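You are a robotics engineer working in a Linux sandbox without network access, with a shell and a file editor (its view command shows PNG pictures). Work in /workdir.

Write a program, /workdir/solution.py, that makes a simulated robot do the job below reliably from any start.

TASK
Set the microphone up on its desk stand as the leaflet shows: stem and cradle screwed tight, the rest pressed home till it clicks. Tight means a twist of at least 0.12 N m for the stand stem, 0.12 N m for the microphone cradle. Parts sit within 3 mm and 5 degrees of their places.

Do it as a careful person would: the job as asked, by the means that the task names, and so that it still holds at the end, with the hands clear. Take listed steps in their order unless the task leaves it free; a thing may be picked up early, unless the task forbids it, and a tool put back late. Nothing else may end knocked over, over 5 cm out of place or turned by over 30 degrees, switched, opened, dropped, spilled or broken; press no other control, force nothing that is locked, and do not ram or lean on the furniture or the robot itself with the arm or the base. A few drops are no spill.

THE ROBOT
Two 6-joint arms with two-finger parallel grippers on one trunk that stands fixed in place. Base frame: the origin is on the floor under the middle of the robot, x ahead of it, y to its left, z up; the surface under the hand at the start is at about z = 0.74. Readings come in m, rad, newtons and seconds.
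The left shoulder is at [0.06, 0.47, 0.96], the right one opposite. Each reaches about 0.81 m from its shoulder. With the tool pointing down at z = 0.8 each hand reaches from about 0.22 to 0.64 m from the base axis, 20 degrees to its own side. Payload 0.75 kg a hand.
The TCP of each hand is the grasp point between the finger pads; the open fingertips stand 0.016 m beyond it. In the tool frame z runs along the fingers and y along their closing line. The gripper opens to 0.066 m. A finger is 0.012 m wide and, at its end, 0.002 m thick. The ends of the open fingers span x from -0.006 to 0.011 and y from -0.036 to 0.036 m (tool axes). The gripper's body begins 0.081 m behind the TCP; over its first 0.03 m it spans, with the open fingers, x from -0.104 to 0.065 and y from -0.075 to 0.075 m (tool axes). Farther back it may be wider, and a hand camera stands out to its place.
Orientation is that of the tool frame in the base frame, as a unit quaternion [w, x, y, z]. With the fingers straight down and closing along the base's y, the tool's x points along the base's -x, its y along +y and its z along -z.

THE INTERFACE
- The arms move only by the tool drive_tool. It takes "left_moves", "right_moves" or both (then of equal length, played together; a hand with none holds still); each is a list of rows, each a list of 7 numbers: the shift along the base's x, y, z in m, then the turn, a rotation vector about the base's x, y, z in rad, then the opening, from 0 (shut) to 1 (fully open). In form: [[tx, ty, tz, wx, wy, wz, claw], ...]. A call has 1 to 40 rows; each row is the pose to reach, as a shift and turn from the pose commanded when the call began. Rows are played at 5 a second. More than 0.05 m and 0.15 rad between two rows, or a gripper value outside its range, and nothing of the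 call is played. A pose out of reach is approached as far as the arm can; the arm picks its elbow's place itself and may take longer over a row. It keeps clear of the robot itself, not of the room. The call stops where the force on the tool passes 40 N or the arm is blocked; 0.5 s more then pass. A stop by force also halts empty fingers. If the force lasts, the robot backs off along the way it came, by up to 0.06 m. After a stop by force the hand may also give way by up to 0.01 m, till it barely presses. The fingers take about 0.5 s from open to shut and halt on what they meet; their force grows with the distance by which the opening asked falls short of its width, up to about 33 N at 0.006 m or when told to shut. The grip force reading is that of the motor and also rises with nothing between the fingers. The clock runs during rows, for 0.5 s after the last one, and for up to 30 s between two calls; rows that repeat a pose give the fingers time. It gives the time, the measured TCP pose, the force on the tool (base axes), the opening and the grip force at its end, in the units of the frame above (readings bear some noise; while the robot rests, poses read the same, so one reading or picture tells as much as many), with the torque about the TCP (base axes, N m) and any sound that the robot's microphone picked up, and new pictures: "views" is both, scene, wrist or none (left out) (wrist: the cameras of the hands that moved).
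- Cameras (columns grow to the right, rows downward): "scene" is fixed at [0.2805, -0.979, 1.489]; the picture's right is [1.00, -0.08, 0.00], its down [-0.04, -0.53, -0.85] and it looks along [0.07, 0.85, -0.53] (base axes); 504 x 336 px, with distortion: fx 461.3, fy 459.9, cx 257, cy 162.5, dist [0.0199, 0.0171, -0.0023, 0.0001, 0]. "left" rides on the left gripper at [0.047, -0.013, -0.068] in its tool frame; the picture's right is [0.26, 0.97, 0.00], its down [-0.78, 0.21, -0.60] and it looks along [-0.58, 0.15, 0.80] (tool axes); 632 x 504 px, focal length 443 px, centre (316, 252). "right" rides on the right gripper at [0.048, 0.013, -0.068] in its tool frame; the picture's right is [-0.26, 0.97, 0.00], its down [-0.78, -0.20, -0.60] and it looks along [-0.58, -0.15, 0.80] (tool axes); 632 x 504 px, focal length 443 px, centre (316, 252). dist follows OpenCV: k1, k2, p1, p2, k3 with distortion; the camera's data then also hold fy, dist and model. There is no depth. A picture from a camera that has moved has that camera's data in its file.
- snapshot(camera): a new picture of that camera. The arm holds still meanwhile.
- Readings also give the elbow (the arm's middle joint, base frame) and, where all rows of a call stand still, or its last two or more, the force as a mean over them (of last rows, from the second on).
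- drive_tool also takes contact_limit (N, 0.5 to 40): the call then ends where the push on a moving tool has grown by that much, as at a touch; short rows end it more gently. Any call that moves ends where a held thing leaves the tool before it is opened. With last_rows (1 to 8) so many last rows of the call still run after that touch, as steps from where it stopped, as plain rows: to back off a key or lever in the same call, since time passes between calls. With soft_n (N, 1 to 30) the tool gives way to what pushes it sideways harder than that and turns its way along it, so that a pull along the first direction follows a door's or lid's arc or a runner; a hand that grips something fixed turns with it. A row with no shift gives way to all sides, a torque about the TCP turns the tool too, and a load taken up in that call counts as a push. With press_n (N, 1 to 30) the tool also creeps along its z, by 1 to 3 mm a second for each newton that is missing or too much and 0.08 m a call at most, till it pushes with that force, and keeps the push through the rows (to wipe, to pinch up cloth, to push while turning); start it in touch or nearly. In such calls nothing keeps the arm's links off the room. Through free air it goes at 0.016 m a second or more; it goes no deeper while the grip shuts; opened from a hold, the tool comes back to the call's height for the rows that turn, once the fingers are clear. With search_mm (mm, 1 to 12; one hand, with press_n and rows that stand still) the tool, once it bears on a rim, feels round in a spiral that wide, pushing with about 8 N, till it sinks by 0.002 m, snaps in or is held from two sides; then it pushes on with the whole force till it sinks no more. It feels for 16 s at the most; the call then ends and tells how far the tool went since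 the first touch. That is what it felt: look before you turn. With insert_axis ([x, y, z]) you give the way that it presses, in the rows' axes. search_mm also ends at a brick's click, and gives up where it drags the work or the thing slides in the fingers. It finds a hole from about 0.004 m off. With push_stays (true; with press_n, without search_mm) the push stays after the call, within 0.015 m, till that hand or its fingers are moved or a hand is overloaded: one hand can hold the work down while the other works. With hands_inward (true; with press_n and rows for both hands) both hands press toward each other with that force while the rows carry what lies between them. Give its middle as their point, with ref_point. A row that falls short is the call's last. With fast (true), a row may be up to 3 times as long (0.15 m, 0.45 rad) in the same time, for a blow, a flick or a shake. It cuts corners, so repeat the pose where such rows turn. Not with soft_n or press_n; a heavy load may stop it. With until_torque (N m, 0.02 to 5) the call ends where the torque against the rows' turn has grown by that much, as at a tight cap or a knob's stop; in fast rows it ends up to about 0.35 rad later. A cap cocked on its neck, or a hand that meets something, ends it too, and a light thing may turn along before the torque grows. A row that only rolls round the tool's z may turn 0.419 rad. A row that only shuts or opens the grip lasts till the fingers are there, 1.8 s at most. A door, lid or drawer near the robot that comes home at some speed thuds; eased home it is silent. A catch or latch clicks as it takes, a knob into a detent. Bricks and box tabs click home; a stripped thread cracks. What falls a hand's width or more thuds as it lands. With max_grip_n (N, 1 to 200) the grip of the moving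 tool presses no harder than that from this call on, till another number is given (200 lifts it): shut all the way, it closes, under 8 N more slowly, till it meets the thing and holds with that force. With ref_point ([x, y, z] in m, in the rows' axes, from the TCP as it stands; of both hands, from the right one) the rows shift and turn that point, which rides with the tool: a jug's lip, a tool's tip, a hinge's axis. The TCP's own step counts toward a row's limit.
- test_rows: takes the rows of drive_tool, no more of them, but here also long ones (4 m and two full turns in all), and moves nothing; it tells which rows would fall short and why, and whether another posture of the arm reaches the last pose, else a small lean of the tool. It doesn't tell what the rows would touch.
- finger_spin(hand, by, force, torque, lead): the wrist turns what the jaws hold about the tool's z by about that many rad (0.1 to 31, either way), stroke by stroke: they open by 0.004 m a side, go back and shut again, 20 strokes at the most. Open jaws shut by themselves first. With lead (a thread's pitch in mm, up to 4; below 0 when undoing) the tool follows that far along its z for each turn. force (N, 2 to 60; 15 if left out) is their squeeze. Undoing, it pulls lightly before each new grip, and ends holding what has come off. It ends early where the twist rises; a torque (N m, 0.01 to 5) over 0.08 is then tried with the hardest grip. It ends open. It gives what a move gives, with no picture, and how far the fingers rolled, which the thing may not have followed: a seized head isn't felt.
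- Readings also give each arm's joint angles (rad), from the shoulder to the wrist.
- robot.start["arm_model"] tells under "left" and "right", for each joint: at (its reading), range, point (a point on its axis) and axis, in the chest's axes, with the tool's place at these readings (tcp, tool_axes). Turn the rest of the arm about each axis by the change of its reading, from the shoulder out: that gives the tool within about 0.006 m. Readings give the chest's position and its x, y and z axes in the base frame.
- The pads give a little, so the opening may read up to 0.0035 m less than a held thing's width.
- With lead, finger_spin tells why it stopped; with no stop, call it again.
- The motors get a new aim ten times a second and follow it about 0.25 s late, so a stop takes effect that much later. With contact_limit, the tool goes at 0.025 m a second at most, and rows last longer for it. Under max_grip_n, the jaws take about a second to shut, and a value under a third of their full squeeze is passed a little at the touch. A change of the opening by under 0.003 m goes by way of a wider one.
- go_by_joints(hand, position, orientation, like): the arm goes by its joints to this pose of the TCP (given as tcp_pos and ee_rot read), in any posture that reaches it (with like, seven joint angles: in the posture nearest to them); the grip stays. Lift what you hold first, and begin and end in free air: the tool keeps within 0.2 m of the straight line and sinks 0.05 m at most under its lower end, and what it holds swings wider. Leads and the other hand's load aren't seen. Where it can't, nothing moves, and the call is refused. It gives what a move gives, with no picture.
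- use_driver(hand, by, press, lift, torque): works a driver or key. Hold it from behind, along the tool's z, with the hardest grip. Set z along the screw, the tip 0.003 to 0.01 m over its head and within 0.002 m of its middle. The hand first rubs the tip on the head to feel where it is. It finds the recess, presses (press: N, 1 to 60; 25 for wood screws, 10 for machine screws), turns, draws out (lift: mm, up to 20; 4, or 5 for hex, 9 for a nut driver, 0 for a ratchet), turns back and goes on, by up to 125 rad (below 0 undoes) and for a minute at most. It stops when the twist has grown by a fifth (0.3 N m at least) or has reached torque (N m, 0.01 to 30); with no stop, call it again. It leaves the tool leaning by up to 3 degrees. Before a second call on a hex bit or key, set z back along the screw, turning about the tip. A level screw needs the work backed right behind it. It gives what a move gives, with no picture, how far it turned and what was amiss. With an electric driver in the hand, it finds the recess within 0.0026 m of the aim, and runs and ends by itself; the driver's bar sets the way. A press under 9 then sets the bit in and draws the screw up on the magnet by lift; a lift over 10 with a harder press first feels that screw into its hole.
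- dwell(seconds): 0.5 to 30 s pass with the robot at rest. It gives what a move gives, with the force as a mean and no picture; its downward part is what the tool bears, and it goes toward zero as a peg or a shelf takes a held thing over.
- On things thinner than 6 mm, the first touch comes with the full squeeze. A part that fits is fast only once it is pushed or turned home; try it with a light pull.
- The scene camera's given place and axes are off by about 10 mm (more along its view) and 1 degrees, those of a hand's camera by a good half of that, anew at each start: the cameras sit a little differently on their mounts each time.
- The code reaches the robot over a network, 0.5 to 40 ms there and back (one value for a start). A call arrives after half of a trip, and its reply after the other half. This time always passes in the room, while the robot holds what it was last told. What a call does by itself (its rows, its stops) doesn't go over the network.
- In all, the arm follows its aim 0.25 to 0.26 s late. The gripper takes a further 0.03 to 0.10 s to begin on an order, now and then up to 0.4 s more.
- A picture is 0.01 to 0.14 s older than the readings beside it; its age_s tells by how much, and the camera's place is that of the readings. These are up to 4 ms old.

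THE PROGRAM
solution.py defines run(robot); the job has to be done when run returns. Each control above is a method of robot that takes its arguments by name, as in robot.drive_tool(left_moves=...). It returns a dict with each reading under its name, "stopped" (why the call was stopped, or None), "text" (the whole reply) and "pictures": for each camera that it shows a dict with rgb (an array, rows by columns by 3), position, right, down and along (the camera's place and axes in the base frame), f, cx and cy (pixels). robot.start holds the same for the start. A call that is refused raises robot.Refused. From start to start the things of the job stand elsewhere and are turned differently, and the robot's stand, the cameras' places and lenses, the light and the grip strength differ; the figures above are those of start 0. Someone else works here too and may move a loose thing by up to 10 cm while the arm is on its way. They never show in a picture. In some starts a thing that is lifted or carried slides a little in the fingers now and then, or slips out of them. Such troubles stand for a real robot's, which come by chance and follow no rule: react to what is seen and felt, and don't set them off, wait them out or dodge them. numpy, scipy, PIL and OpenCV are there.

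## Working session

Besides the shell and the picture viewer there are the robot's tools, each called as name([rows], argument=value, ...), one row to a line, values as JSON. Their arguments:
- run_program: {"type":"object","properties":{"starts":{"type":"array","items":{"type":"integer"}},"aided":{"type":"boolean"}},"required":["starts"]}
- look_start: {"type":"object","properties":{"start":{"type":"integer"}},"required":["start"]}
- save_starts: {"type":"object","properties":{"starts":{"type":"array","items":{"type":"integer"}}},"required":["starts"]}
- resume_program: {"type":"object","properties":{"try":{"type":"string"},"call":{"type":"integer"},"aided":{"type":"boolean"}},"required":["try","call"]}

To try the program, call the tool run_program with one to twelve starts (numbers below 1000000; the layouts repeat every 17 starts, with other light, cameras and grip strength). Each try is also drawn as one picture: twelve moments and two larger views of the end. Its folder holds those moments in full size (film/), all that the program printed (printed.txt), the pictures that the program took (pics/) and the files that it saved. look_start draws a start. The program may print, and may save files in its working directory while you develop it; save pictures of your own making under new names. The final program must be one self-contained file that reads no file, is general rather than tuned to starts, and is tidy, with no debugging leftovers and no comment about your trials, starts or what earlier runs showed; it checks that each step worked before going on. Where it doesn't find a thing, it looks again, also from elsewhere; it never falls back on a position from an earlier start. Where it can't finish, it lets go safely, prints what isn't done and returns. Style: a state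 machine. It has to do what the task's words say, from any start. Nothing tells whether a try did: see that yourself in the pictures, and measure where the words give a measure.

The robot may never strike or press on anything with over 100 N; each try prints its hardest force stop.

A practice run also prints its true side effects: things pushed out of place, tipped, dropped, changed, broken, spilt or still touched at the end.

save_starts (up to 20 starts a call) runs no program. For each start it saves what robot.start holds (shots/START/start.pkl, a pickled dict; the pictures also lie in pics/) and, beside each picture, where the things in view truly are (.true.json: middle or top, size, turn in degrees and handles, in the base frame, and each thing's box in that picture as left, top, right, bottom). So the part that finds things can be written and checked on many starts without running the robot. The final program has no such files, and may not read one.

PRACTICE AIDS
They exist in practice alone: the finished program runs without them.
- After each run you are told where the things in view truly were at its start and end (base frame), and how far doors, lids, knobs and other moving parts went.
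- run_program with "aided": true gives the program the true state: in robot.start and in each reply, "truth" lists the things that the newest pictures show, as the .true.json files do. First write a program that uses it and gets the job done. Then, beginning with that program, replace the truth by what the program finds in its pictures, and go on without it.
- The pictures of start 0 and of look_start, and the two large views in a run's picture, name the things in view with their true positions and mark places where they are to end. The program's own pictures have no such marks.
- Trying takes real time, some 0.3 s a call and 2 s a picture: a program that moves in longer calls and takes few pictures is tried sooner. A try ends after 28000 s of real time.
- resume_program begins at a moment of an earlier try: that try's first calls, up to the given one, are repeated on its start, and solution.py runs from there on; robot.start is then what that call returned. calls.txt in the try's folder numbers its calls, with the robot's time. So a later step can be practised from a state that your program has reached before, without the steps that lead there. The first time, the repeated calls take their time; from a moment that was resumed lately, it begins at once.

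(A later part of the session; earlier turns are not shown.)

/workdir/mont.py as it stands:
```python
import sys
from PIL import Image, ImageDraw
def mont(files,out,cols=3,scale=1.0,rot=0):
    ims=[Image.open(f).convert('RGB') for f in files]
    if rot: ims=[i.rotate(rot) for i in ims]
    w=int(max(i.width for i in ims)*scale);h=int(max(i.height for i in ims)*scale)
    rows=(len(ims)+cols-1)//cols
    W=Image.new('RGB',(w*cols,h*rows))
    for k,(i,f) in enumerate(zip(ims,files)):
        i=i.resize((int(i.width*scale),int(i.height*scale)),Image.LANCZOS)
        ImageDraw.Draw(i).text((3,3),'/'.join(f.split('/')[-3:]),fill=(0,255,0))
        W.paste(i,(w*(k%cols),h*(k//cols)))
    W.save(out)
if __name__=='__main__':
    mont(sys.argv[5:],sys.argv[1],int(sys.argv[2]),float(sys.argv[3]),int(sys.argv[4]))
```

```bash
cd /workdir; cut -c1-170 runs/036_start11/log.txt | awk '/pick grille/{f=1} f||/^==|!/'
```

```text
== 0 t0 survey None None
== 32 t62 find stem None
== 40 t101 pick stem None
== 50 t115 enter stem right
== 61 t127 start_thread stem right
== 65 t134 screw stem right
  ! 152 stopped in row 7 (right hand): the torque grew by the amount asked; the commanded pose is now the measured one None
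== 163 t312 check stem right
== 168 t322 find cradle right
== 174 t332 pick cradle right
== 187 t347 enter cradle right
== 204 t364 start_thread cradle right
== 208 t370 screw cradle right
  ! 284 stopped in row 19 (right hand): the torque grew by the amount asked; the commanded pose is now the measured one None
== 295 t545 check cradle right
== 300 t551 pick body right
== 311 t569 enter body right
== 324 t584 press body right
  ! 329 None snap
== 333 t596 check body right
== 338 t604 pick grille right
  v73 c343 l grille q0.31/98 d[0.4 1.1 0.6][0. 0. 0.]
  v74 c346 l grille q0.28/93 d[ 4.7 -5.1 -0.6][ 0.  -0.1  0. ]
     grip w0.0342
  v75 c352 l grille q0.26/80 d[-0.7 -3.1 -0. ][-0.7  0.3  0. ]
== 352 t625 enter grille left
  v76 c355 l base q0.41/78 d[-0.8 -1.7  0.6][-0.2 -0.1  0. ]
  v77 c357 l grille q0.27/81 d[-0.1 -0.1 -0.2][-0.1  0.3  0. ] base None off[ 0.2  0.6 48.5] l0.4
  v78 c363 l grille q0.27/84 d[3.2 4.9 0.1][ 1.4 -1.   0. ] base None off[-5.5  0.5 40.8] l1.4
  v79 c367 l grille q0.30/83 d[-4.4  0.2  4.2][-0.5  1.4  0. ] base q0.29/45 d[-0.   0.3 -0.1][0. 0. 0.] off[ 1.8 -4.8 41.4] l1.6
  v80 c369 l grille q0.27/82 d[-0.9  0.4 -0. ][0.1 1.  0. ] base None off[ 0.6 -1.6 38.2] l1.5
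     follow F0.2 Fz 3.9 off[-0.7  0.5 35.1]
     follow F0.2 Fz 3.4 off[-0.7  0.4 33. ]
     follow F0.2 Fz 3.8 off[-0.5  0.4 29.5]
     follow F0.2 Fz 2.9 off[-0.4  0.4 24.8]
     follow F0.2 Fz 3.6 off[-0.1  0.6 20.3]
  v81 c375 l grille q0.27/83 d[-0.4  0.5 -0. ][0.9 0.8 0. ] base q0.25/58 d[-0.3 -0.1  0.1][0. 0. 0.] off[ 0.1  0.2 20.1] l1.3
== 375 t655 press grille left
     follow F0.2 Fz -2.1 off[-1.   1.  15.3]
     follow F0.2 Fz 3.9 off[-0.5  0.8 13. ]
     follow F0.2 Fz 4.5 off[-0.3  1.3 12.2]
     follow F2.2 Fz 7.3 off[-0.2  1.  11.9]
     follow F4.2 Fz 10.5 off[-0.1  0.9 11.8]
     follow F6.2 Fz 12.7 off[-0.5  0.6 11.6]
     follow F8.2 Fz 14.7 off[-0.5  0.4 11.8]
     follow F10.2 Fz 16.3 off[-1.2  0.3 11.5]
     follow F12.2 Fz 19.5 off[-1.4  0.1 11.6]
     follow F14.2 Fz 21.5 off[-1.9 -0.7 11.6]
  ! 386 None snap
     follow F16.2 Fz 20.4 off[-5.1 -2.4 -0.2]
== 390 t674 check grille left
  v82 c395 l base q0.45/615 d[ 1.1  1.1 -0.8][0.  0.1 0.2] grille q0.40/100 d[0.4 0.9 0.5][0. 0. 0.] off[-2.4 -1.1  1.4] l0.1
  v83 c395 l base q0.43/597 d[-0.3  0.5 -0.1][0.1 0.  0. ] grille q0.39/100 d[-0.1  0.  -0.1][0. 0. 0.] off[-2.  -1.5  1.5] l0.1
  shows shield 2 0.52 [0.451 0.075 0.74 ]
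== 395 t682 recover grille left
== 399 t688 pick grille left
  v84 c403 r grille q0.44/98 d[-1.3 -3.4  0.5][-0.2  0.1  0. ]
  v85 c406 r grille q0.41/96 d[ 0.1  0.1 -0.5][-0.2  0.2  0. ]
     grip w0.0358
== 407 t701 press grille right
== 411 t707 check grille right
  v86 c416 r base q0.46/609 d[0.6 0.9 0.3][ 0.  -0.1 -0.1] grille q0.46/100 d[-0.8 -0.9  0. ][0.1 0.  0. ] off[ 0.9 -1.2  1.1] l0.2
  v87 c416 r base q0.43/619 d[-1.6  0.2  0.1][0.  0.1 0. ] grille q0.52/100 d[-0.2 -0.8  1.1][0. 0. 0.] off[ 2.9 -1.4  2.1] l0.1
  shows shield 2 0.6 [0.451 0.075 0.74 ]
== 416 t714 recover grille right
== 420 t720 pick grille right
  v88 c424 r grille q0.42/98 d[-0.8  0.3 -0.7][-0.1  0.1  0. ]
  v89 c427 r grille q0.43/96 d[ 0.5  0.3 -0.4][0.1 0.3 0. ]
     grip w0.0358
== 430 t733 press grille right
== 434 t739 check grille right
  v90 c439 r base q0.45/588 d[ 2.4 -1.5 -0.3][ 0.  -0.1  0. ] grille q0.54/100 d[-4.6  0.5  1.2][0.  0.1 0. ] off[-0.7 -2.8  2.3] l0.1
  v91 c439 r base q0.41/511 d[-0.5  0.3  0.2][0.  0.1 0.2] grille q0.49/98 d[ 1.1 -3.4  0.6][0. 0. 0.] off[ 2.  -0.7  2.7] l0.1
  shows shield 2 0.54 [0.451 0.075 0.74 ]
== 439 t747 recover grille right
== 443 t753 pick grille right
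  v92 c447 r grille q0.45/98 d[-0.3  1.1 -0.8][-0.1  0.1  0. ]
  v93 c450 r grille q0.44/96 d[ 0.7  0.3 -0.7][0.1 0.3 0. ]
     grip w0.0358
== 453 t766 press grille right
== 457 t771 check grille right
  v94 c462 r base q0.44/553 d[-1.  0.  0.][ 0.   0.1 -0.3] grille q0.49/98 d[-1.5 -0.4  1.4][0. 0. 0.] off[ 1.8 -1.3  2.3] l0.2
  v95 c462 r base q0.47/602 d[ 1.   1.1 -0.1][ 0.  -0.1  0.2] grille q0.52/102 d[-0.8 -0.  -0.2][ 0.  -0.1  0. ] off[ 1.5 -3.   2.2] l0.1
  shows shield 2 0.58 [0.451 0.076 0.74 ]
== 462 t778 recover grille right
== 466 t784 pick grille right
  v96 c470 r grille q0.45/98 d[ 0.8  0.4 -0.3][-0.1  0.1  0. ]
  v97 c473 r grille q0.39/96 d[ 0.3 -0.  -0.6][-0.2  0.2  0. ]
     grip w0.0358
== 474 t795 press grille right
== 478 t800 check grille right
  v98 c483 r base q0.46/587 d[-0. -1.  0.][ 0.   0.  -0.2] grille q0.55/100 d[-3.6  2.4  1.5][0. 0. 0.] off[-0.4 -3.2  2.9] l0.1
  v99 c483 r base q0.47/586 d[-0.4  0.5  0.2][0. 0. 0.] grille q0.54/102 d[-0.2 -0.   0.7][0. 0. 0.] off[-0.1 -3.9  3.4] l0.1
  shows shield 2 0.58 [0.451 0.075 0.74 ]
== 483 t809 recover grille right
== 487 t815 pick grille right
  v100 c491 r grille q0.46/98 d[ 1.4 -2.5 -2. ][-0.1  0.1  0. ]
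  v101 c494 r grille q0.41/96 d[ 0.1  0.5 -0.3][-0.1  0.3  0. ]
     grip w0.0358
== 496 t828 press grille right
== 500 t833 check grille right
  v102 c505 r base q0.45/493 d[-0.5 -0.5  0.1][ 0.   0.1 -0.2] grille q0.46/98 d[-0.7 -1.2  1.3][-0.1 -0.1  0. ] off[1.7 0.3 2.4] l0.1
  v103 c505 r base q0.48/637 d[-0.5 -0.6 -0.4][-0.1  0.   0.2] grille q0.46/102 d[-0.2 -0.2 -1. ][0.1 0.1 0. ] off[2.4 0.6 1.7] l0.1
  shows shield 2 0.5 [0.451 0.076 0.74 ]
== 505 t842 recover grille right
== 509 t848 pick grille right
  v104 c513 r grille q0.43/98 d[-1.   0.5 -0.2][-0.1  0.1  0. ]
  v105 c516 r grille q0.40/96 d[0.5 1.  0.2][0.1 0.3 0. ]
     grip w0.0358
== 518 t860 press grille right
== 522 t866 check grille right
  v106 c527 r base q0.46/438 d[ 1.1 -0.1  0.2][0.1 0.1 0.1] grille q0.52/96 d[-1.4 -1.7  0.5][0. 0. 0.] off[ 0.7 -0.1  1.9] l0.2
  v107 c527 r base q0.44/581 d[-0.7  0.4 -0.1][ 0.  -0.1  0. ] grille q0.52/100 d[-1.3  0.1  0.1][0. 0. 0.] off[ 2.1 -1.6  2.1] l0.1
  shows shield 2 0.59 [0.451 0.076 0.74 ]
== 527 t873 recover grille right
== 531 t879 pick grille right
  v108 c535 r grille q0.45/98 d[ 0.4 -0.3 -0.2][-0.1  0.1  0. ]
  v109 c538 r grille q0.39/96 d[ 0.9  0.5 -0.5][-0.2  0.3  0. ]
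     grip w0.0358
== 540 t891 press grille right
== 544 t896 check grille right
  v110 c549 r base q0.47/610 d[0.3 1.2 0.1][-0.1 -0.2 -0.1] grille q0.50/102 d[-0.6 -1.   0.5][0.1 0.  0. ] off[ 1.4 -1.5  1.8] l0.2
  v111 c549 r base q0.46/615 d[ 0.7 -0.3  0. ][ 0.   0.  -0.1] grille q0.51/102 d[-0.7  0.8 -0.9][-0.1  0.   0. ] off[ 0.1 -2.2  1. ] l0.1
  shows shield 2 0.63 [0.451 0.076 0.74 ]
== 549 t903 pick shield right
  v112 c553 r shield q0.54/139 d[ 1.  -2.2  0.9][-0.1  0.   0.8]
  v113 c556 r shield q0.52/83 d[-2.8  0.3  0.3][ 0.1 -0.1  1.4]
     grip w0.0054
  v114 c561 r shield q0.69/35 d[0.3 0.7 0. ][-0.4  0.5  1. ]
== 561 t919 enter shield right
== 561 t919 recover shield right
     grip w0.0054
== 565 t932 enter shield right
== 566 t934 recover shield right
     grip w0.0054
== 570 t949 enter shield right
== 571 t951 recover shield right
     grip w0.0058
== 575 t966 enter shield right
  v115 c579 r base q0.41/264 d[-0.3 -0.1  0.7][0.  0.1 0.1]
  v116 c581 r shield q0.51/36 d[-0.3 -0.1 -0. ][ 0.1 -0.1  0.8] base q0.34/83 d[ 0.6 -0.3 -0.9][0. 0. 0.] off[ 1.2  0.7 30.5] l0.2
  v117 c584 r shield q0.53/35 d[ 0.2  0.1 -0.4][0.1 0.1 0. ] base q0.38/61 d[-0.4  0.   0.3][ 0.  -0.1  0. ] off[ 0.8 -0.4 17.4] l0.2
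     follow F0.2 Fz 2.9 off[ 1.1 -0.6 13.7]
     follow F0.2 Fz 3.1 off[ 1.3  0.2 10.2]
     follow F0.2 Fz 2.7 off[1.4 0.2 6.8]
  v118 c588 r shield q0.54/36 d[-0.1 -0.3  0. ][-0.2 -0.2  0.2] base q0.47/68 d[0.4 0.2 0.2][0.  0.1 0. ] off[1.1 0.3 6.7] l0.3
== 588 t988 press shield right
     follow F0.2 Fz 2.5 off[1.  0.2 3.4]
     follow F0.2 Fz 4.8 off[1.3 0.2 0.5]
  ! 591 None snap
     follow F0.2 Fz 7.2 off[ 1.4  0.1 -0.7]
== 595 t997 check shield right
  v119 c600 r base q0.42/581 d[-1.   0.3 -0.2][ 0.  -0.1  0. ] shield q0.53/136 d[0.3 0.1 0.5][-0.1  0.   0. ] off[ 0.7 -0.4 -0.1] l0.1
  v120 c600 r base q0.46/395 d[-0.6 -0.1  0.3][0.  0.  0.1] shield q0.47/111 d[-0.1 -0.3  0.8][0.  0.1 0. ] off[ 1.4 -0.2  0.3] l0.1
== 600 t1009 finish None right
```

```bash
cd /workdir; for s in 11 0 2; do echo "--- $s"; grep -E "shows|find|recover|survey" runs/036_start$s/log.txt | head -32; done; python mont.py m1.png 4 0.62 0 runs/036_start11/ov/07[3-8].jpg runs/036_start11/ov/08[2347].jpg runs/036_start11/ov/09[89].jpg
```

```text
--- 11
== 0 t0 survey None None
  shows shield 14 0.58 [0.451 0.077 0.74 ]
  shows cradle 14 0.47 [ 0.592 -0.214  0.74 ]
  shows grille 14 0.27 [ 0.591 -0.216  0.74 ]
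  shows body 14 0.42 [ 0.448 -0.206  0.74 ]
  shows stem 14 0.47 [ 0.339 -0.198  0.74 ]
== 32 t62 find stem None
  shows grille 3 0.52 [0.579 0.024 0.74 ]
  shows grille 2 0.36 [0.58  0.024 0.74 ]
  shows cradle 2 0.33 [ 0.593 -0.214  0.74 ]
  shows body 2 0.06 [ 0.448 -0.205  0.74 ]
  shows shield 2 0.57 [0.452 0.076 0.74 ]
== 168 t322 find cradle right
  shows body 3 0.46 [ 0.447 -0.206  0.74 ]
  shows grille 2 0.54 [0.579 0.024 0.74 ]
  shows body 2 0.51 [ 0.447 -0.206  0.74 ]
  shows shield 2 0.53 [0.451 0.076 0.74 ]
  shows grille 2 0.42 [0.579 0.024 0.74 ]
  shows shield 2 0.51 [0.451 0.076 0.74 ]
  shows shield 2 0.52 [0.451 0.075 0.74 ]
== 395 t682 recover grille left
  shows shield 2 0.6 [0.451 0.075 0.74 ]
== 416 t714 recover grille right
  shows shield 2 0.54 [0.451 0.075 0.74 ]
== 439 t747 recover grille right
  shows shield 2 0.58 [0.451 0.076 0.74 ]
== 462 t778 recover grille right
  shows shield 2 0.58 [0.451 0.075 0.74 ]
== 483 t809 recover grille right
  shows shield 2 0.5 [0.451 0.076 0.74 ]
== 505 t842 recover grille right
  shows shield 2 0.59 [0.451 0.076 0.74 ]
--- 0
== 0 t0 survey None None
  shows shield 14 0.6 [0.417 0.165 0.74 ]
  shows cradle 14 0.39 [ 0.315 -0.15   0.74 ]
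  shows grille 14 0.59 [0.544 0.061 0.74 ]
  shows body 14 0.45 [ 0.347 -0.066  0.74 ]
  shows stem 14 0.5 [0.485 0.238 0.74 ]
  shows shield 2 0.58 [0.418 0.163 0.74 ]
  shows body 2 0.51 [ 0.348 -0.067  0.74 ]
  shows grille 2 0.38 [0.544 0.06  0.74 ]
  shows cradle 2 0.45 [ 0.316 -0.151  0.74 ]
--- 2
== 0 t0 survey None None
  shows shield 14 0.55 [0.441 0.205 0.74 ]
  shows cradle 14 0.46 [0.309 0.058 0.74 ]
  shows grille 14 0.22 [0.308 0.058 0.74 ]
  shows body 14 0.44 [0.383 0.071 0.74 ]
  shows stem 14 0.49 [0.599 0.162 0.74 ]
== 33 t62 find stem None
  shows grille 3 0.06 [0.413 0.083 0.74 ]
  shows grille 7 0.19 [0.313 0.059 0.74 ]
  shows grille 12 0.33 [0.311 0.061 0.74 ]
== 60 t135 recover stem None
== 64 t144 find stem None
  shows grille 3 0.18 [0.347 0.037 0.74 ]
  shows grille 7 0.23 [0.308 0.058 0.74 ]
  shows grille 12 0.3 [0.31  0.062 0.74 ]
== 91 t199 recover stem None
== 95 t209 find stem None
  shows grille 3 0.24 [0.382 0.068 0.74 ]
  shows grille 7 0.23 [0.308 0.056 0.74 ]
  shows grille 12 0.22 [0.311 0.06  0.74 ]
== 124 t265 recover stem None
== 128 t275 find stem None
  shows grille 3 0.23 [0.382 0.067 0.74 ]
  shows grille 7 0.48 [ 0.361 -0.08   0.74 ]
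  shows body 2 0.41 [0.384 0.071 0.74 ]
  shows grille 2 0.41 [ 0.363 -0.081  0.74 ]
  shows cradle 2 0.35 [0.31  0.058 0.74 ]
  shows shield 2 0.47 [0.442 0.203 0.74 ]
```

View /workdir/m1.png

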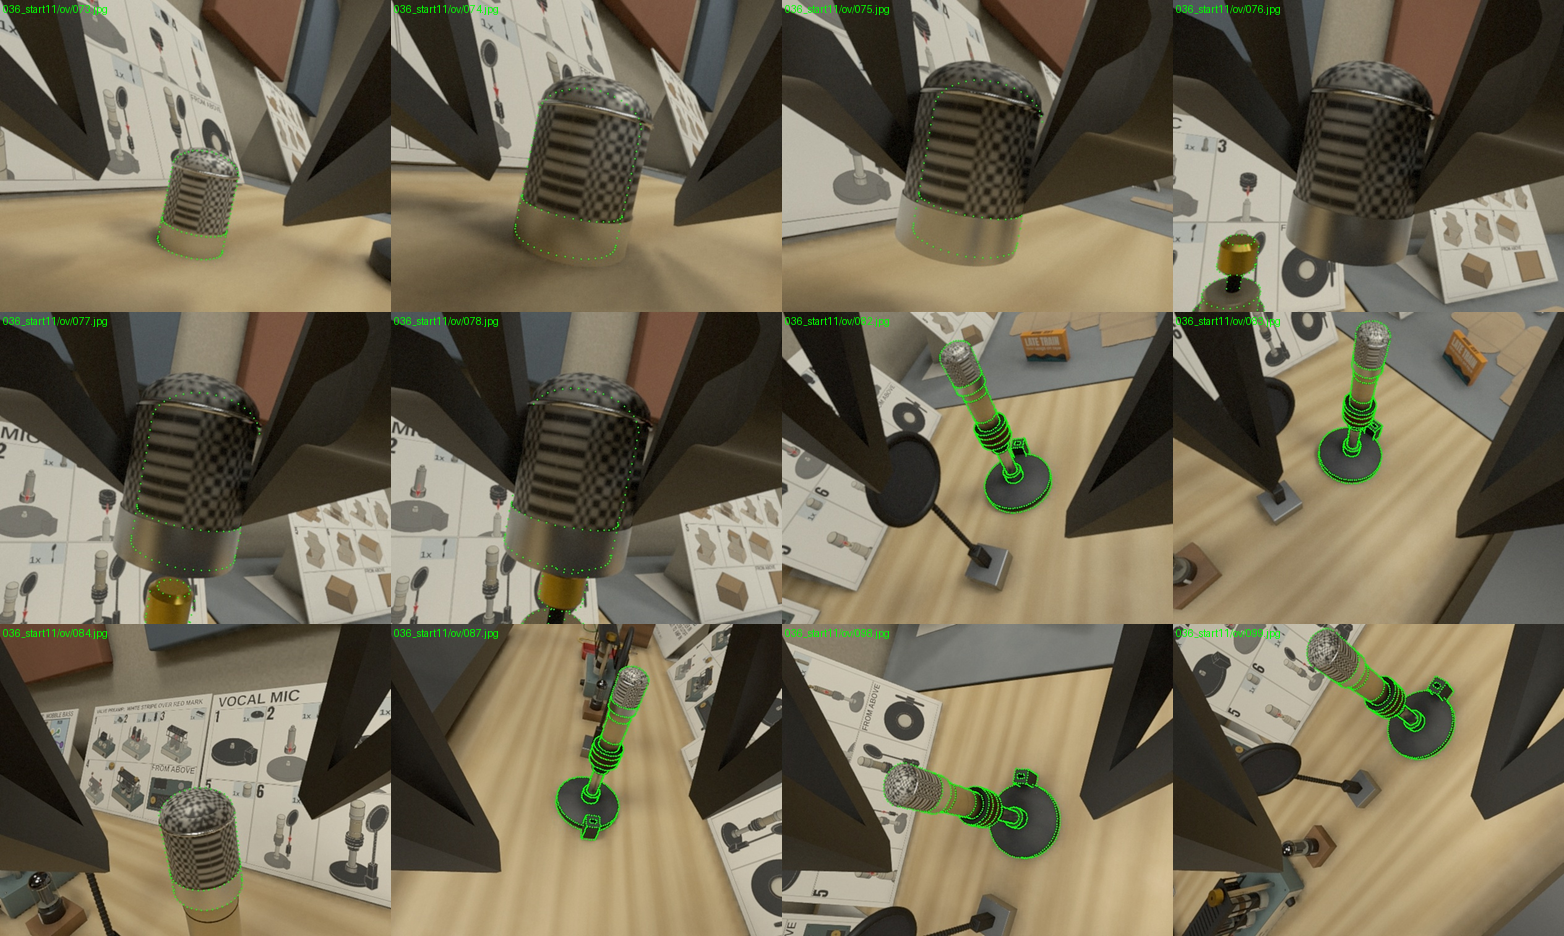

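```bash
cd /workdir && wc -l src/* && cat mk.sh && cat src/00_head* src/10_geom* src/20_arm*
```

```text
   17 src/00_head.py
  128 src/10_geom.py
   72 src/20_arm.py
  114 src/30_shapes.py
  155 src/40_picture.py
  332 src/50_world.py
  159 src/60_room.py
  203 src/70_hand.py
  162 src/72_scout.py
  205 src/74_plan.py
  306 src/80_job.py
 1853 total
#!/bin/sh
cd /workdir; for f in src/*.py; do cat $f; printf '\n\n'; done | head -c -2 > final.py
cat final.py dev/harness.py "$@" > solution.py; python -m py_compile solution.py
"""Sets the microphone up on its desk stand: stem, cradle, body, grille and pop shield, in that order.

The hand cameras find the parts by their outlines. The same pictures correct the arms' readings, and
every grasp and every joint is preceded by a close look. A state machine (class Job) runs the steps,
checks each one and goes back a step when a check fails.
"""
import copy
from dataclasses import dataclass

import cv2
import numpy as np
from scipy import ndimage
from scipy.sparse import csgraph

TABLE = 0.74
MM = 0.001
X, Y, Z = np.eye(3)
# ---------------------------------------------------------------- geometry

def rot(vector):
    return cv2.Rodrigues(np.array(vector, float))[0]


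def unrot(matrix):
    return cv2.Rodrigues(np.ascontiguousarray(matrix))[0].ravel()


def from_quaternion(q):
    w, v = q[0], np.array(q[1:], float)
    size = np.linalg.norm(v)
    return rot(v / max(size, 1e-12) * 2 * np.arctan2(size, w))


def spin(axis, angle):
    """Rotations about one coordinate axis, for any array of angles."""
    angle = np.asarray(angle, float)
    i, j = (axis + 1) % 3, (axis + 2) % 3
    R = np.zeros(angle.shape + (3, 3))
    R[..., axis, axis] = 1
    R[..., i, i] = R[..., j, j] = np.cos(angle)
    R[..., j, i] = np.sin(angle)
    R[..., i, j] = -R[..., j, i]
    return R


def pose(p=(0, 0, 0), R=np.eye(3)):
    p = np.asarray(p, float)
    T = np.zeros(np.broadcast_shapes(p.shape[:-1], R.shape[:-2]) + (4, 4))
    T[..., :3, :3], T[..., :3, 3], T[..., 3, 3] = R, p, 1
    return T


def inverse(T):
    back = np.swapaxes(T[..., :3, :3], -1, -2)
    return pose(-(back @ T[..., :3, 3:])[..., 0], back)


def shifted(T, shift):
    return pose(T[..., :3, 3] + shift, T[..., :3, :3])


def twist(x):
    return pose(x[:3], rot(x[3:]))


def untwist(T):
    return np.r_[T[:3, 3], unrot(T[:3, :3])]


def adjoint(T):
    A = np.zeros((6, 6))
    A[:3, :3] = A[3:, 3:] = T[:3, :3]
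    A[:3, 3:] = np.cross(T[:3, 3], T[:3, :3].T).T
    return A


def apply(T, points):
    return points @ np.swapaxes(T[..., :3, :3], -1, -2) + T[..., None, :3, 3]


def unit(v):
    return v / (np.linalg.norm(v, axis=-1, keepdims=True) + 1e-12)


def wrap(angle, period=2 * np.pi):
    return (angle + period / 2) % period - period / 2


def yaw_of(T):
    return np.arctan2(T[1, 0], T[0, 0])


def lean_of(T):
    return np.arccos(np.clip(T[..., 2, 2], -1, 1))


def pointing(heading, tilt, roll=0.0):
    """The tool's axes when it points down, leans by tilt toward heading and is rolled about its z."""
    return spin(2, heading) @ spin(1, -np.asarray(tilt)) @ np.diag([-1.0, 1.0, -1.0]) @ spin(2, roll)


def grid(*axes):
    return np.stack(np.meshgrid(*axes, indexing="ij"), -1).reshape(-1, len(axes))


class Solids:
    """A set of boxes and cylinders (round about their own z)."""

    def __init__(self, frames=(), halves=(), rounds=()):
        self.frames = np.array(frames, float).reshape(-1, 4, 4)
        self.halves = np.array(halves, float).reshape(-1, 3)
        self.rounds = np.array(rounds, bool)
        self.back = inverse(self.frames)

    @staticmethod
    def join(sets):
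        return Solids(*map(np.concatenate, zip(*((s.frames, s.halves, s.rounds) for s in sets))))

    def __add__(self, other):
        return Solids.join([self, other])

    def placed(self, T):
        return Solids(T @ self.frames, self.halves, self.rounds)

    def distance(self, points):
        if not len(self.frames):
            return np.ones(len(points))
        p = np.abs(apply(self.back.astype(np.float32), points.astype(np.float32)))
        p[self.rounds, :, 0] = np.hypot(p[self.rounds, :, 0], p[self.rounds, :, 1])
        p[self.rounds, :, 1] = 0
        p -= self.halves[:, None].astype(np.float32)
        return (np.linalg.norm(np.maximum(p, 0), axis=2) + np.minimum(p.max(2), 0)).min(0)

    def hides(self, eye, points):
        """Whether the line of sight to each point passes through a solid."""
        start = apply(self.back, eye[None])
        ray = apply(self.back, points) - start + 1e-12
        half = self.halves[:, None] - 0.35 * MM
        ends = (-half - start) / ray, (half - start) / ray
        enter, leave = np.minimum(*ends).max(2), np.maximum(*ends).min(2)
        a, b = (ray[..., :2] ** 2).sum(2), (ray[..., :2] * start[..., :2]).sum(2)
        root = np.sqrt(np.maximum(b * b - a * ((start[..., :2] ** 2).sum(2) - half[..., 0] ** 2), 0))
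        enter = np.where(self.rounds[:, None], np.maximum(enter, (-b - root) / a), enter)
        leave = np.where(self.rounds[:, None], np.minimum(leave, (-b + root) / a), leave)
        return ((enter < leave) & (enter < 1) & (leave > 0)).any(0)
# ---------------------------------------------------------------- the arm and its gripper

SHOULDER = {"left": np.array([0.06, 0.47, 0.96]), "right": np.array([0.06, -0.47, 0.96])}
JOINT_SIGN = {"left": np.array([-1, 1, 1, -1, 1, -1]), "right": np.ones(6)}
JOINT_AXIS = (2, 1, 1, 2, 1, 2)
LINKS = np.array([[0, 0, 0], [0.05955, 0, 0.3], [0, 0, 0.2], [0, 0, 0.1], [0, 0, 0.1047], [0, 0, 0.095]])
JOINT_LOW = np.array([-2.9, -1.7, 0.36, -2.0, -1.7, -2.93])
JOINT_HIGH = np.array([2.9, 1.18, 2.9, 2.0, 2.1, 2.93])
FULL_OPENING = 0.066


def chain(side, q):
    """The tool's pose and the joints' points and axes, for any array of joint angles."""
    R, p = np.eye(3), np.broadcast_to(SHOULDER[side], q.shape[:-1] + (3,))
    points, axes = [], []
    for j, axis in enumerate(JOINT_AXIS):
        R = R @ spin(axis, q[..., j])
        points.append(p)
        axes.append(R[..., axis])
        p = p + R @ LINKS[j]
    return pose(p, R), np.stack(points, -2), np.stack(axes, -2)


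def jacobian(side, q):
    T, points, axes = chain(side, q)
    return np.hstack([np.cross(axes, T[:3, 3] - points), axes]).T


def solve_joints(side, T, near=np.zeros(6)):
    """Joint angles for tool poses (nan out of reach), with the wrist flipped as it is nearer to near."""
    wrist = T[..., :3, 3] - LINKS[4:, 2].sum() * T[..., :3, 2] - SHOULDER[side]
    upper, fore = np.linalg.norm(LINKS[1]), LINKS[2:4, 2].sum()
    kink = np.arctan2(LINKS[1, 0], LINKS[1, 2])
    cosine = ((wrist ** 2).sum(-1) - upper ** 2 - fore ** 2) / (2 * upper * fore)
    bend = np.where(np.abs(cosine) <= 1, np.arccos(np.clip(cosine, -1, 1)), np.nan)
    q1 = np.arctan2(wrist[..., 1], wrist[..., 0])
    q2 = (np.arctan2(np.hypot(wrist[..., 0], wrist[..., 1]), wrist[..., 2]) - kink
          - np.arctan2(fore * np.sin(bend), upper + fore * np.cos(bend)))
    q3 = bend + kink
    M = np.swapaxes(spin(2, q1) @ spin(1, q2 + q3), -1, -2) @ T[..., :3, :3]
    q4, q5, q6 = np.arctan2(M[..., 1, 2], M[..., 0, 2]), lean_of(M), np.arctan2(M[..., 2, 1], -M[..., 2, 0])
    one = np.stack([q1, q2, q3, q4, q5, q6], -1)
    other = np.stack([q1, q2, q3, wrap(q4 + np.pi), -q5, wrap(q6 + np.pi)], -1)
    first = np.abs(one - near)[..., 3:5].sum(-1) <= np.abs(other - near)[..., 3:5].sum(-1)
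    return np.where(first[..., None], one, other)


def within_range(q):
    return ((q > JOINT_LOW) & (q < JOINT_HIGH)).all(-1)


def finger_corners(width, sign, root=-0.04):
    """One finger as a wedge in the tool's axes: four corners at its tip, four at z = root."""
    tip = np.array([[-1.1, -0.3, 15], [8.8, -0.3, 15], [8.8, 1.5, 15], [-1.1, 1.5, 15]]) * MM
    wide = np.array([[-20.7, 5.1, -40], [19.8, 5.1, -40], [19.8, 25.3, -40], [-20.7, 25.3, -40]]) * MM
    corners = np.vstack([tip, tip + (wide - tip) * (0.015 - root) / 0.055])
    return (corners + Y * width / 2) * [1, sign, 1]


def fingers_hide(width, eye, points):
    """Whether a finger lies between the eye and each point (tool axes)."""
    hidden = np.zeros(len(points), bool)
    for sign in (-1, 1):
        corners = finger_corners(width, sign, -0.062)
        a, b, c = corners[[[0, 4, 0, 1, 2, 3], [1, 5, 1, 2, 3, 0], [2, 6, 4, 5, 6, 7]]]
        normal = unit(np.cross(b - a, c - a))
        normal *= np.sign(((a - corners.mean(0)) * normal).sum(1))[:, None]
        slope = (points - eye) @ normal.T + 1e-12
        t = (((a - eye) * normal).sum(1) + 0.6 * MM) / slope
        enter, leave = np.where(slope < 0, t, -9).max(1), np.where(slope > 0, t, 9).min(1)
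        hidden |= (enter < leave) & (enter < 1) & (leave > 0)
    return hidden
```

```bash
cd /workdir && cat src/30_shapes* src/40_picture*
```

```text
# ---------------------------------------------------------------- the parts (sizes in mm, z up from the foot)

STEP, DARK_LINE, RED_LINE = 0, 1, 2


def along_line(a, b, spacing):
    count = max(2, int(np.linalg.norm(b - a) / spacing))
    return a + (np.arange(count)[:, None] + 0.5) / count * (b - a), np.tile(unit(b - a), (count, 1))


class Shape:
    """A part's solids, and the edges that it shows in a picture."""

    def __init__(self, spacing=2.5, silhouette=False):
        self.spacing, self.silhouette = spacing * MM, silhouette
        self.solids = Solids()
        self.edges, self.sides, self.cap, self.hoop = [], [], None, None

    @property
    def height(self):
        return (self.solids.frames[:, 2, 3] + (np.abs(self.solids.frames[:, 2, :3]) * self.solids.halves).sum(1)).max()

    def ring(self, r, z, kind=STEP):
        angle = np.linspace(0, 2 * np.pi, max(12, int(2 * np.pi * r * MM / self.spacing)), endpoint=False)
        axes = spin(2, angle)
        self.edges.append(((axes[..., 0] * r + Z * z) * MM, axes[..., 1], kind))
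        return self

    def line(self, a, b):
        self.edges.append((*along_line(np.array(a) * MM, np.array(b) * MM, self.spacing), STEP))
        return self

    def cylinder(self, r, low, high, rims=(True, True)):
        self.solids += Solids([pose(Z * (low + high) / 2 * MM)], np.array([r, r, (high - low) / 2]) * MM, [True])
        self.sides.append((r * MM, low * MM, high * MM))
        for z, shown in zip((low, high), rims):
            if shown:
                self.ring(r, z)
        return self

    def box(self, low, high):
        low, high = np.array(low), np.array(high)
        self.solids += Solids([pose((low + high) / 2 * MM)], (high - low) / 2 * MM, [False])
        for corner in grid(*zip(low, high)):
            for axis in np.flatnonzero(corner == low):
                self.line(corner, corner + np.eye(3)[axis] * (high - low))
        return self

    def dome(self, r, low, high):
        self.cap = np.array([r, r, high - low]) * MM, Z * low * MM
        for angle in (0.45, 0.8, 1.2):
            half = np.array([r * np.cos(angle)] * 2 + [(high - low) * np.sin(angle) / 2]) * MM
            self.solids += Solids([pose(Z * (low * MM + half[2]))], half, [True])
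        return self

    def disc(self, r, tube, z):
        """An upright disc that faces along x, with a round rim."""
        self.hoop = (r - tube) * MM, tube * MM, Z * z * MM
        self.solids += Solids([pose(Z * z * MM, spin(1, np.pi / 2))], np.array([r - 1, r - 1, tube / 2]) * MM, [True])
        return self

    def outline(self, eye):
        """Points on the edges that the eye can see, with their directions and kinds."""
        edges = list(self.edges)
        for r, low, high in self.sides:
            for sign in (-1, 1):
                angle = np.arctan2(eye[1], eye[0]) + sign * np.arccos(min(1, r / np.hypot(*eye[:2])))
                foot = r * np.array([np.cos(angle), np.sin(angle), 0])
                edges.append((*along_line(foot + Z * low, foot + Z * high, self.spacing), STEP))
        if self.cap:
            size, middle = self.cap
            far = np.linalg.norm((eye - middle) / size)
            toward = (eye - middle) / size / far
            across = unit(np.cross(Z, toward))
            over = np.cross(toward, across)
            angle = np.linspace(0.15, np.pi - 0.15, 20)[:, None]
            rim = toward / far + np.sqrt(max(0, 1 - far ** -2)) * (across * np.cos(angle) + over * np.sin(angle))
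            edges.append((rim * size + middle, unit((over * np.cos(angle) - across * np.sin(angle)) * size), STEP))
        if self.hoop:
            r, tube, middle = self.hoop
            axes = spin(0, np.linspace(0, 2 * np.pi, 60, endpoint=False))
            core, tangent = axes[..., 1] * r + middle, axes[..., 2]
            out = unit(np.cross(tangent, core - eye))
            edges.append((core + out * tube * np.sign((out * axes[..., 1]).sum(1))[:, None], tangent, STEP))
        points, tangents, kinds = zip(*edges)
        points, tangents, kinds = np.vstack(points), np.vstack(tangents), np.repeat(kinds, [len(p) for p in points])
        seen = ~self.solids.hides(eye, 2 * points - eye if self.silhouette else points)
        return points[seen], tangents[seen], kinds[seen]


def base_shape():
    shape = Shape(3.5).cylinder(55, 0, 12.4).cylinder(5, 20.1, 29.3).box((49.5, -10.7, 0), (70.9, 10.7, 35.1))
    hole = [(56.6, -5.4, 35.1), (63.6, -5.4, 35.1), (63.6, 5.4, 35.1), (56.6, 5.4, 35.1)]
    for i in range(4):
        shape.line(hole[i - 1], hole[i])
    return shape


SHAPES = {
    "disc": Shape(3.5, silhouette=True).cylinder(55, 0, 12.4),
    "base": base_shape(),
    "stem": (Shape(2).cylinder(14.15, 0, 15.4).cylinder(8.9, 15.4, 69.3).cylinder(4.6, 69.3, 78, (False, False))
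             .cylinder(4, 78, 81, (False, True))),
    "cradle": (Shape().cylinder(12, 0, 17.8, (True, False)).cylinder(21.9, 17.8, 45.8).ring(14.85, 45.8)
               .ring(22.4, 27.3, RED_LINE).ring(22.4, 38.3, RED_LINE)),
    "body": (Shape().cylinder(14.9, 0, 84.7).cylinder(11.8, 84.7, 94.8, (False, True))
             .cylinder(2.7, 94.8, 106.7, (False, False)).cylinder(7.85, 106.7, 117.5, (True, False))
             .ring(5.85, 118.75).ring(15.1, 39.65, DARK_LINE).ring(15.1, 73.7, DARK_LINE)),
    "grille": Shape().cylinder(18, 0, 41, (True, False)).ring(18, 11.6).dome(18, 41, 52.1),
    "holder": Shape().box((-23.8, -23.8, 0), (23.8, 23.8, 23.8)),
    "rod": Shape().cylinder(8.5, 25, 63, (False, False)).cylinder(3.25, 63, 167, (False, False)),
    "shield": (Shape(3).box((-7.35, -7.7, 24.7), (7.35, 7.7, 62.8)).cylinder(3.25, 62.8, 167.4, (False, False))
               .disc(41.7, 3.1, 209.1)),
}
# ---------------------------------------------------------------- one picture

def camera_pose(shot):
    u, _, v = np.linalg.svd(np.column_stack([shot["right"], shot["down"], shot["along"]]))
    return pose(shot["position"], u @ v)


def blur(image, sigma):
    return cv2.GaussianBlur(image, (0, 0), sigma)


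def round_kernel(radius):
    return cv2.getStructuringElement(cv2.MORPH_ELLIPSE, (2 * radius + 1,) * 2)


def direction_bin(normals):
    return np.round(np.arctan2(normals[:, 1], normals[:, 0]) * 8 / np.pi).astype(int) % 8


class View:
    """A hand camera's picture, the readings that go with it and what was measured in it."""

    def __init__(self, side, shot, q, width):
        self.side, self.q, self.width = side, q, width
        self.rgb = np.asarray(shot["rgb"])
        self.size = np.array(self.rgb.shape[1::-1])
        self.focal, self.centre = shot["f"], np.array([shot["cx"], shot["cy"]]) - 0.5
        self.on_tool = inverse(chain(side, q)[0]) @ camera_pose(shot)
        self.sightings, self.block, self.maps = {}, None, {}
        self.open_pixels = np.ones(self.rgb.shape[:2], bool)

    def project(self, points):
        return self.focal * points[..., :2] / np.maximum(points[..., 2:], 0.003) + self.centre

    def lookup(self, image, pixels, layer=None):
        """The image's values at the pixels, and which of them are in the picture and off the fingers."""
        whole = np.clip(pixels + 0.5, 0, self.size - 1).astype(np.int32)
        column, row = whole[..., 0], whole[..., 1]
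        shown = ((whole > 0) & (whole < self.size - 1)).all(-1) & self.open_pixels[row, column]
        return image[row, column] if layer is None else image[layer, row, column], shown

    def mask_fingers(self, camera_on_tool):
        mask = np.zeros(self.rgb.shape[:2], np.uint8)
        for sign in (-1, 1):
            corners = apply(inverse(camera_on_tool), finger_corners(self.width, sign, -0.055))
            cv2.fillConvexPoly(mask, cv2.convexHull(self.project(corners).astype(np.int32)), 1)
        self.open_pixels = cv2.dilate(mask, round_kernel(5)) == 0

    def wood(self):
        """Which pixels have the colour of the table's top."""
        if "wood" not in self.maps:
            red, green, blue = cv2.split(np.log(blur(self.rgb.astype(np.float32), 1.2) + 4))
            warmth, tint, light = red - blue, green - (red + blue) / 2, (red + green + blue) / 3
            likely = (warmth > 0.35) & (warmth < 0.95) & (np.abs(tint - 0.1) < 0.08) & (light > 4.2)
            usual = [np.median(x[likely]) if likely.any() else 9 for x in (warmth, tint, light)]
            self.maps["wood"] = ((np.abs(warmth - usual[0]) < 0.22) & (np.abs(tint - usual[1]) < 0.05)
                                 & (light > usual[2] - 0.75))
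        return self.maps["wood"]

    def edge_maps(self, reach):
        """For eight directions, how much more edge lies within reach of a pixel than is usual round it."""
        if reach not in self.maps:
            image = blur(self.rgb.astype(np.float32), 1.0)
            gx, gy = cv2.Sobel(image, -1, 1, 0) / 4, cv2.Sobel(image, -1, 0, 1) / 4
            a, b = blur((gx * gx - gy * gy).mean(2), 1.0), blur((2 * gx * gy).mean(2), 1.0)
            size = np.hypot(a, b) + 1e-6
            contrast = np.maximum(np.sqrt(size) - 2, 0) / (image.mean(2) + 30)
            strength = contrast / (contrast + 0.08)
            maps = []
            for angle in np.arange(8, dtype=np.float32) * np.pi / 4:
                edge = strength * np.maximum(0, (a * np.cos(angle) + b * np.sin(angle)) / size) ** 3
                edge = blur(cv2.dilate(edge, round_kernel(reach - 1)), reach / 2)
                maps.append((100 * (edge - 0.7 * cv2.blur(edge, (41, 41)))).astype(np.int8))
            self.maps[reach] = np.array(maps)
        return self.maps[reach]

    def find_edges(self, pixels, normals, kinds, reach):
        """How far along its normal each expected edge lies, in pixels, and how clear it is (0 to 1)."""
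        if "smooth" not in self.maps:
            self.maps["smooth"] = blur(self.rgb.astype(np.float32), 0.7)
        steps = np.arange(-reach - 2, reach + 3)
        across = pixels[:, None] + steps[:, None] * normals[:, None]
        sideways = normals[:, None, ::-1] * [-1.5, 1.5]
        profile = sum(cv2.remap(self.maps["smooth"], (across + k * sideways).astype(np.float32), None,
                                cv2.INTER_LINEAR, borderMode=cv2.BORDER_REPLICATE) for k in (-1, 0, 1)) / 3
        light = profile.mean(2)
        signal = np.choose(kinds[:, None], [
            np.linalg.norm(profile[:, 3:-1] - profile[:, 1:-3], axis=2) / 1.73,
            np.minimum(light[:, 4:], light[:, :-4]) - light[:, 2:-2],
            cv2.GaussianBlur(profile[..., 0] - profile[..., 1], (7, 1), 1.5)[:, 2:-2] / 2])
        contrast = np.maximum(signal, 0) / (light[:, 2:-2] + 30)
        before, here, after = signal[:, :-2], signal[:, 1:-1], signal[:, 2:]
        clear = ((here >= before) & (here > after) & (here > 2.5)) * (contrast / (contrast + 0.08))[:, 1:-1]
        steps = steps[3:-3]
        best = np.arange(len(pixels)), (clear * np.exp(-(steps / reach) ** 2)).argmax(1)
        curve = np.minimum(before[best] - 2 * here[best] + after[best], -1e-6)
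        return steps[best[1]] + np.clip((before[best] - after[best]) / (2 * curve), -0.5, 0.5), clear[best]

    def edge_pixels(self, T, points, tangents):
        """Where a shape's edge points show when it stands at T before the camera, and their normals."""
        near = apply(T, points)
        pixels = self.project(near)
        along = self.project(apply(T, points + tangents * MM)) - pixels
        usable = (near[:, 2] > 0.025) & (np.linalg.norm(along, axis=1) * near[:, 2] / self.focal > 0.25 * MM)
        return pixels, unit(along)[:, ::-1] * [-1, 1], usable

    def finger_outline(self, camera_on_tool):
        """The fingers' outline as points and directions in the tool's axes."""
        edges = []
        for sign in (-1, 1):
            corners = finger_corners(self.width, sign, -0.034)
            pixels = self.project(apply(inverse(camera_on_tool), corners)).astype(np.float32)
            hull = cv2.convexHull(pixels, returnPoints=False).ravel()
            edges += [along_line(corners[a], corners[b], 1.2 * MM)
                      for a, b in zip(hull, np.roll(hull, 1)) if min(a, b) < 4]
        points, tangents = (np.vstack(x) for x in zip(*edges))
        return points, tangents, np.full(len(points), STEP)

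    def measure(self, T, points, tangents, kinds, reach, loose):
        """Fits edge points of a shape that is expected at T before the camera.

        Returns a Sighting, or None if too little is in the picture. loose is how far off the pose may be.
        """
        pixels, normals, usable = self.edge_pixels(T, points, tangents)
        usable &= ((pixels > 4) & (pixels < self.size - 5)).all(1)
        if usable.sum() < 12:
            return None
        points, pixels, normals = points[usable], pixels[usable], normals[usable]
        offset, clear = self.find_edges(pixels, normals, kinds[usable], reach)
        near = apply(T, points)
        slope = np.c_[normals, -(normals * near[:, :2]).sum(1) / near[:, 2]] * self.focal / near[:, 2:]
        slope = slope @ T[:3, :3]
        J = np.c_[slope, np.cross(points, slope)]
        change = np.zeros(6)
        for scale in np.array([0.6, 0.4, 0.3, 0.25, 0.25]) * max(reach, 4):
            weight = clear / (1 + ((offset - J @ change) / scale) ** 2) ** 2
            H, b = J.T @ (J * weight[:, None]) * 0.5, J.T @ (weight * offset) * 0.5
            change = np.linalg.solve(H + np.diag(loose ** -2.0), b)
        damping = np.linalg.inv(np.eye(6) + H * SHAPE_ERROR ** 2)
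        return Sighting(T, damping @ H, damping @ b, change, weight.mean(), len(points))


SHAPE_ERROR = np.array([0.15 * MM] * 3 + [0.003] * 3)


@dataclass
class Sighting:
    """What one picture says about a pose before the camera: the cost d'Hd - 2b'd of T @ twist(d)."""
    T: np.ndarray
    H: np.ndarray
    b: np.ndarray
    best: np.ndarray
    quality: float
    count: int
    misfit: float = 0.0
```

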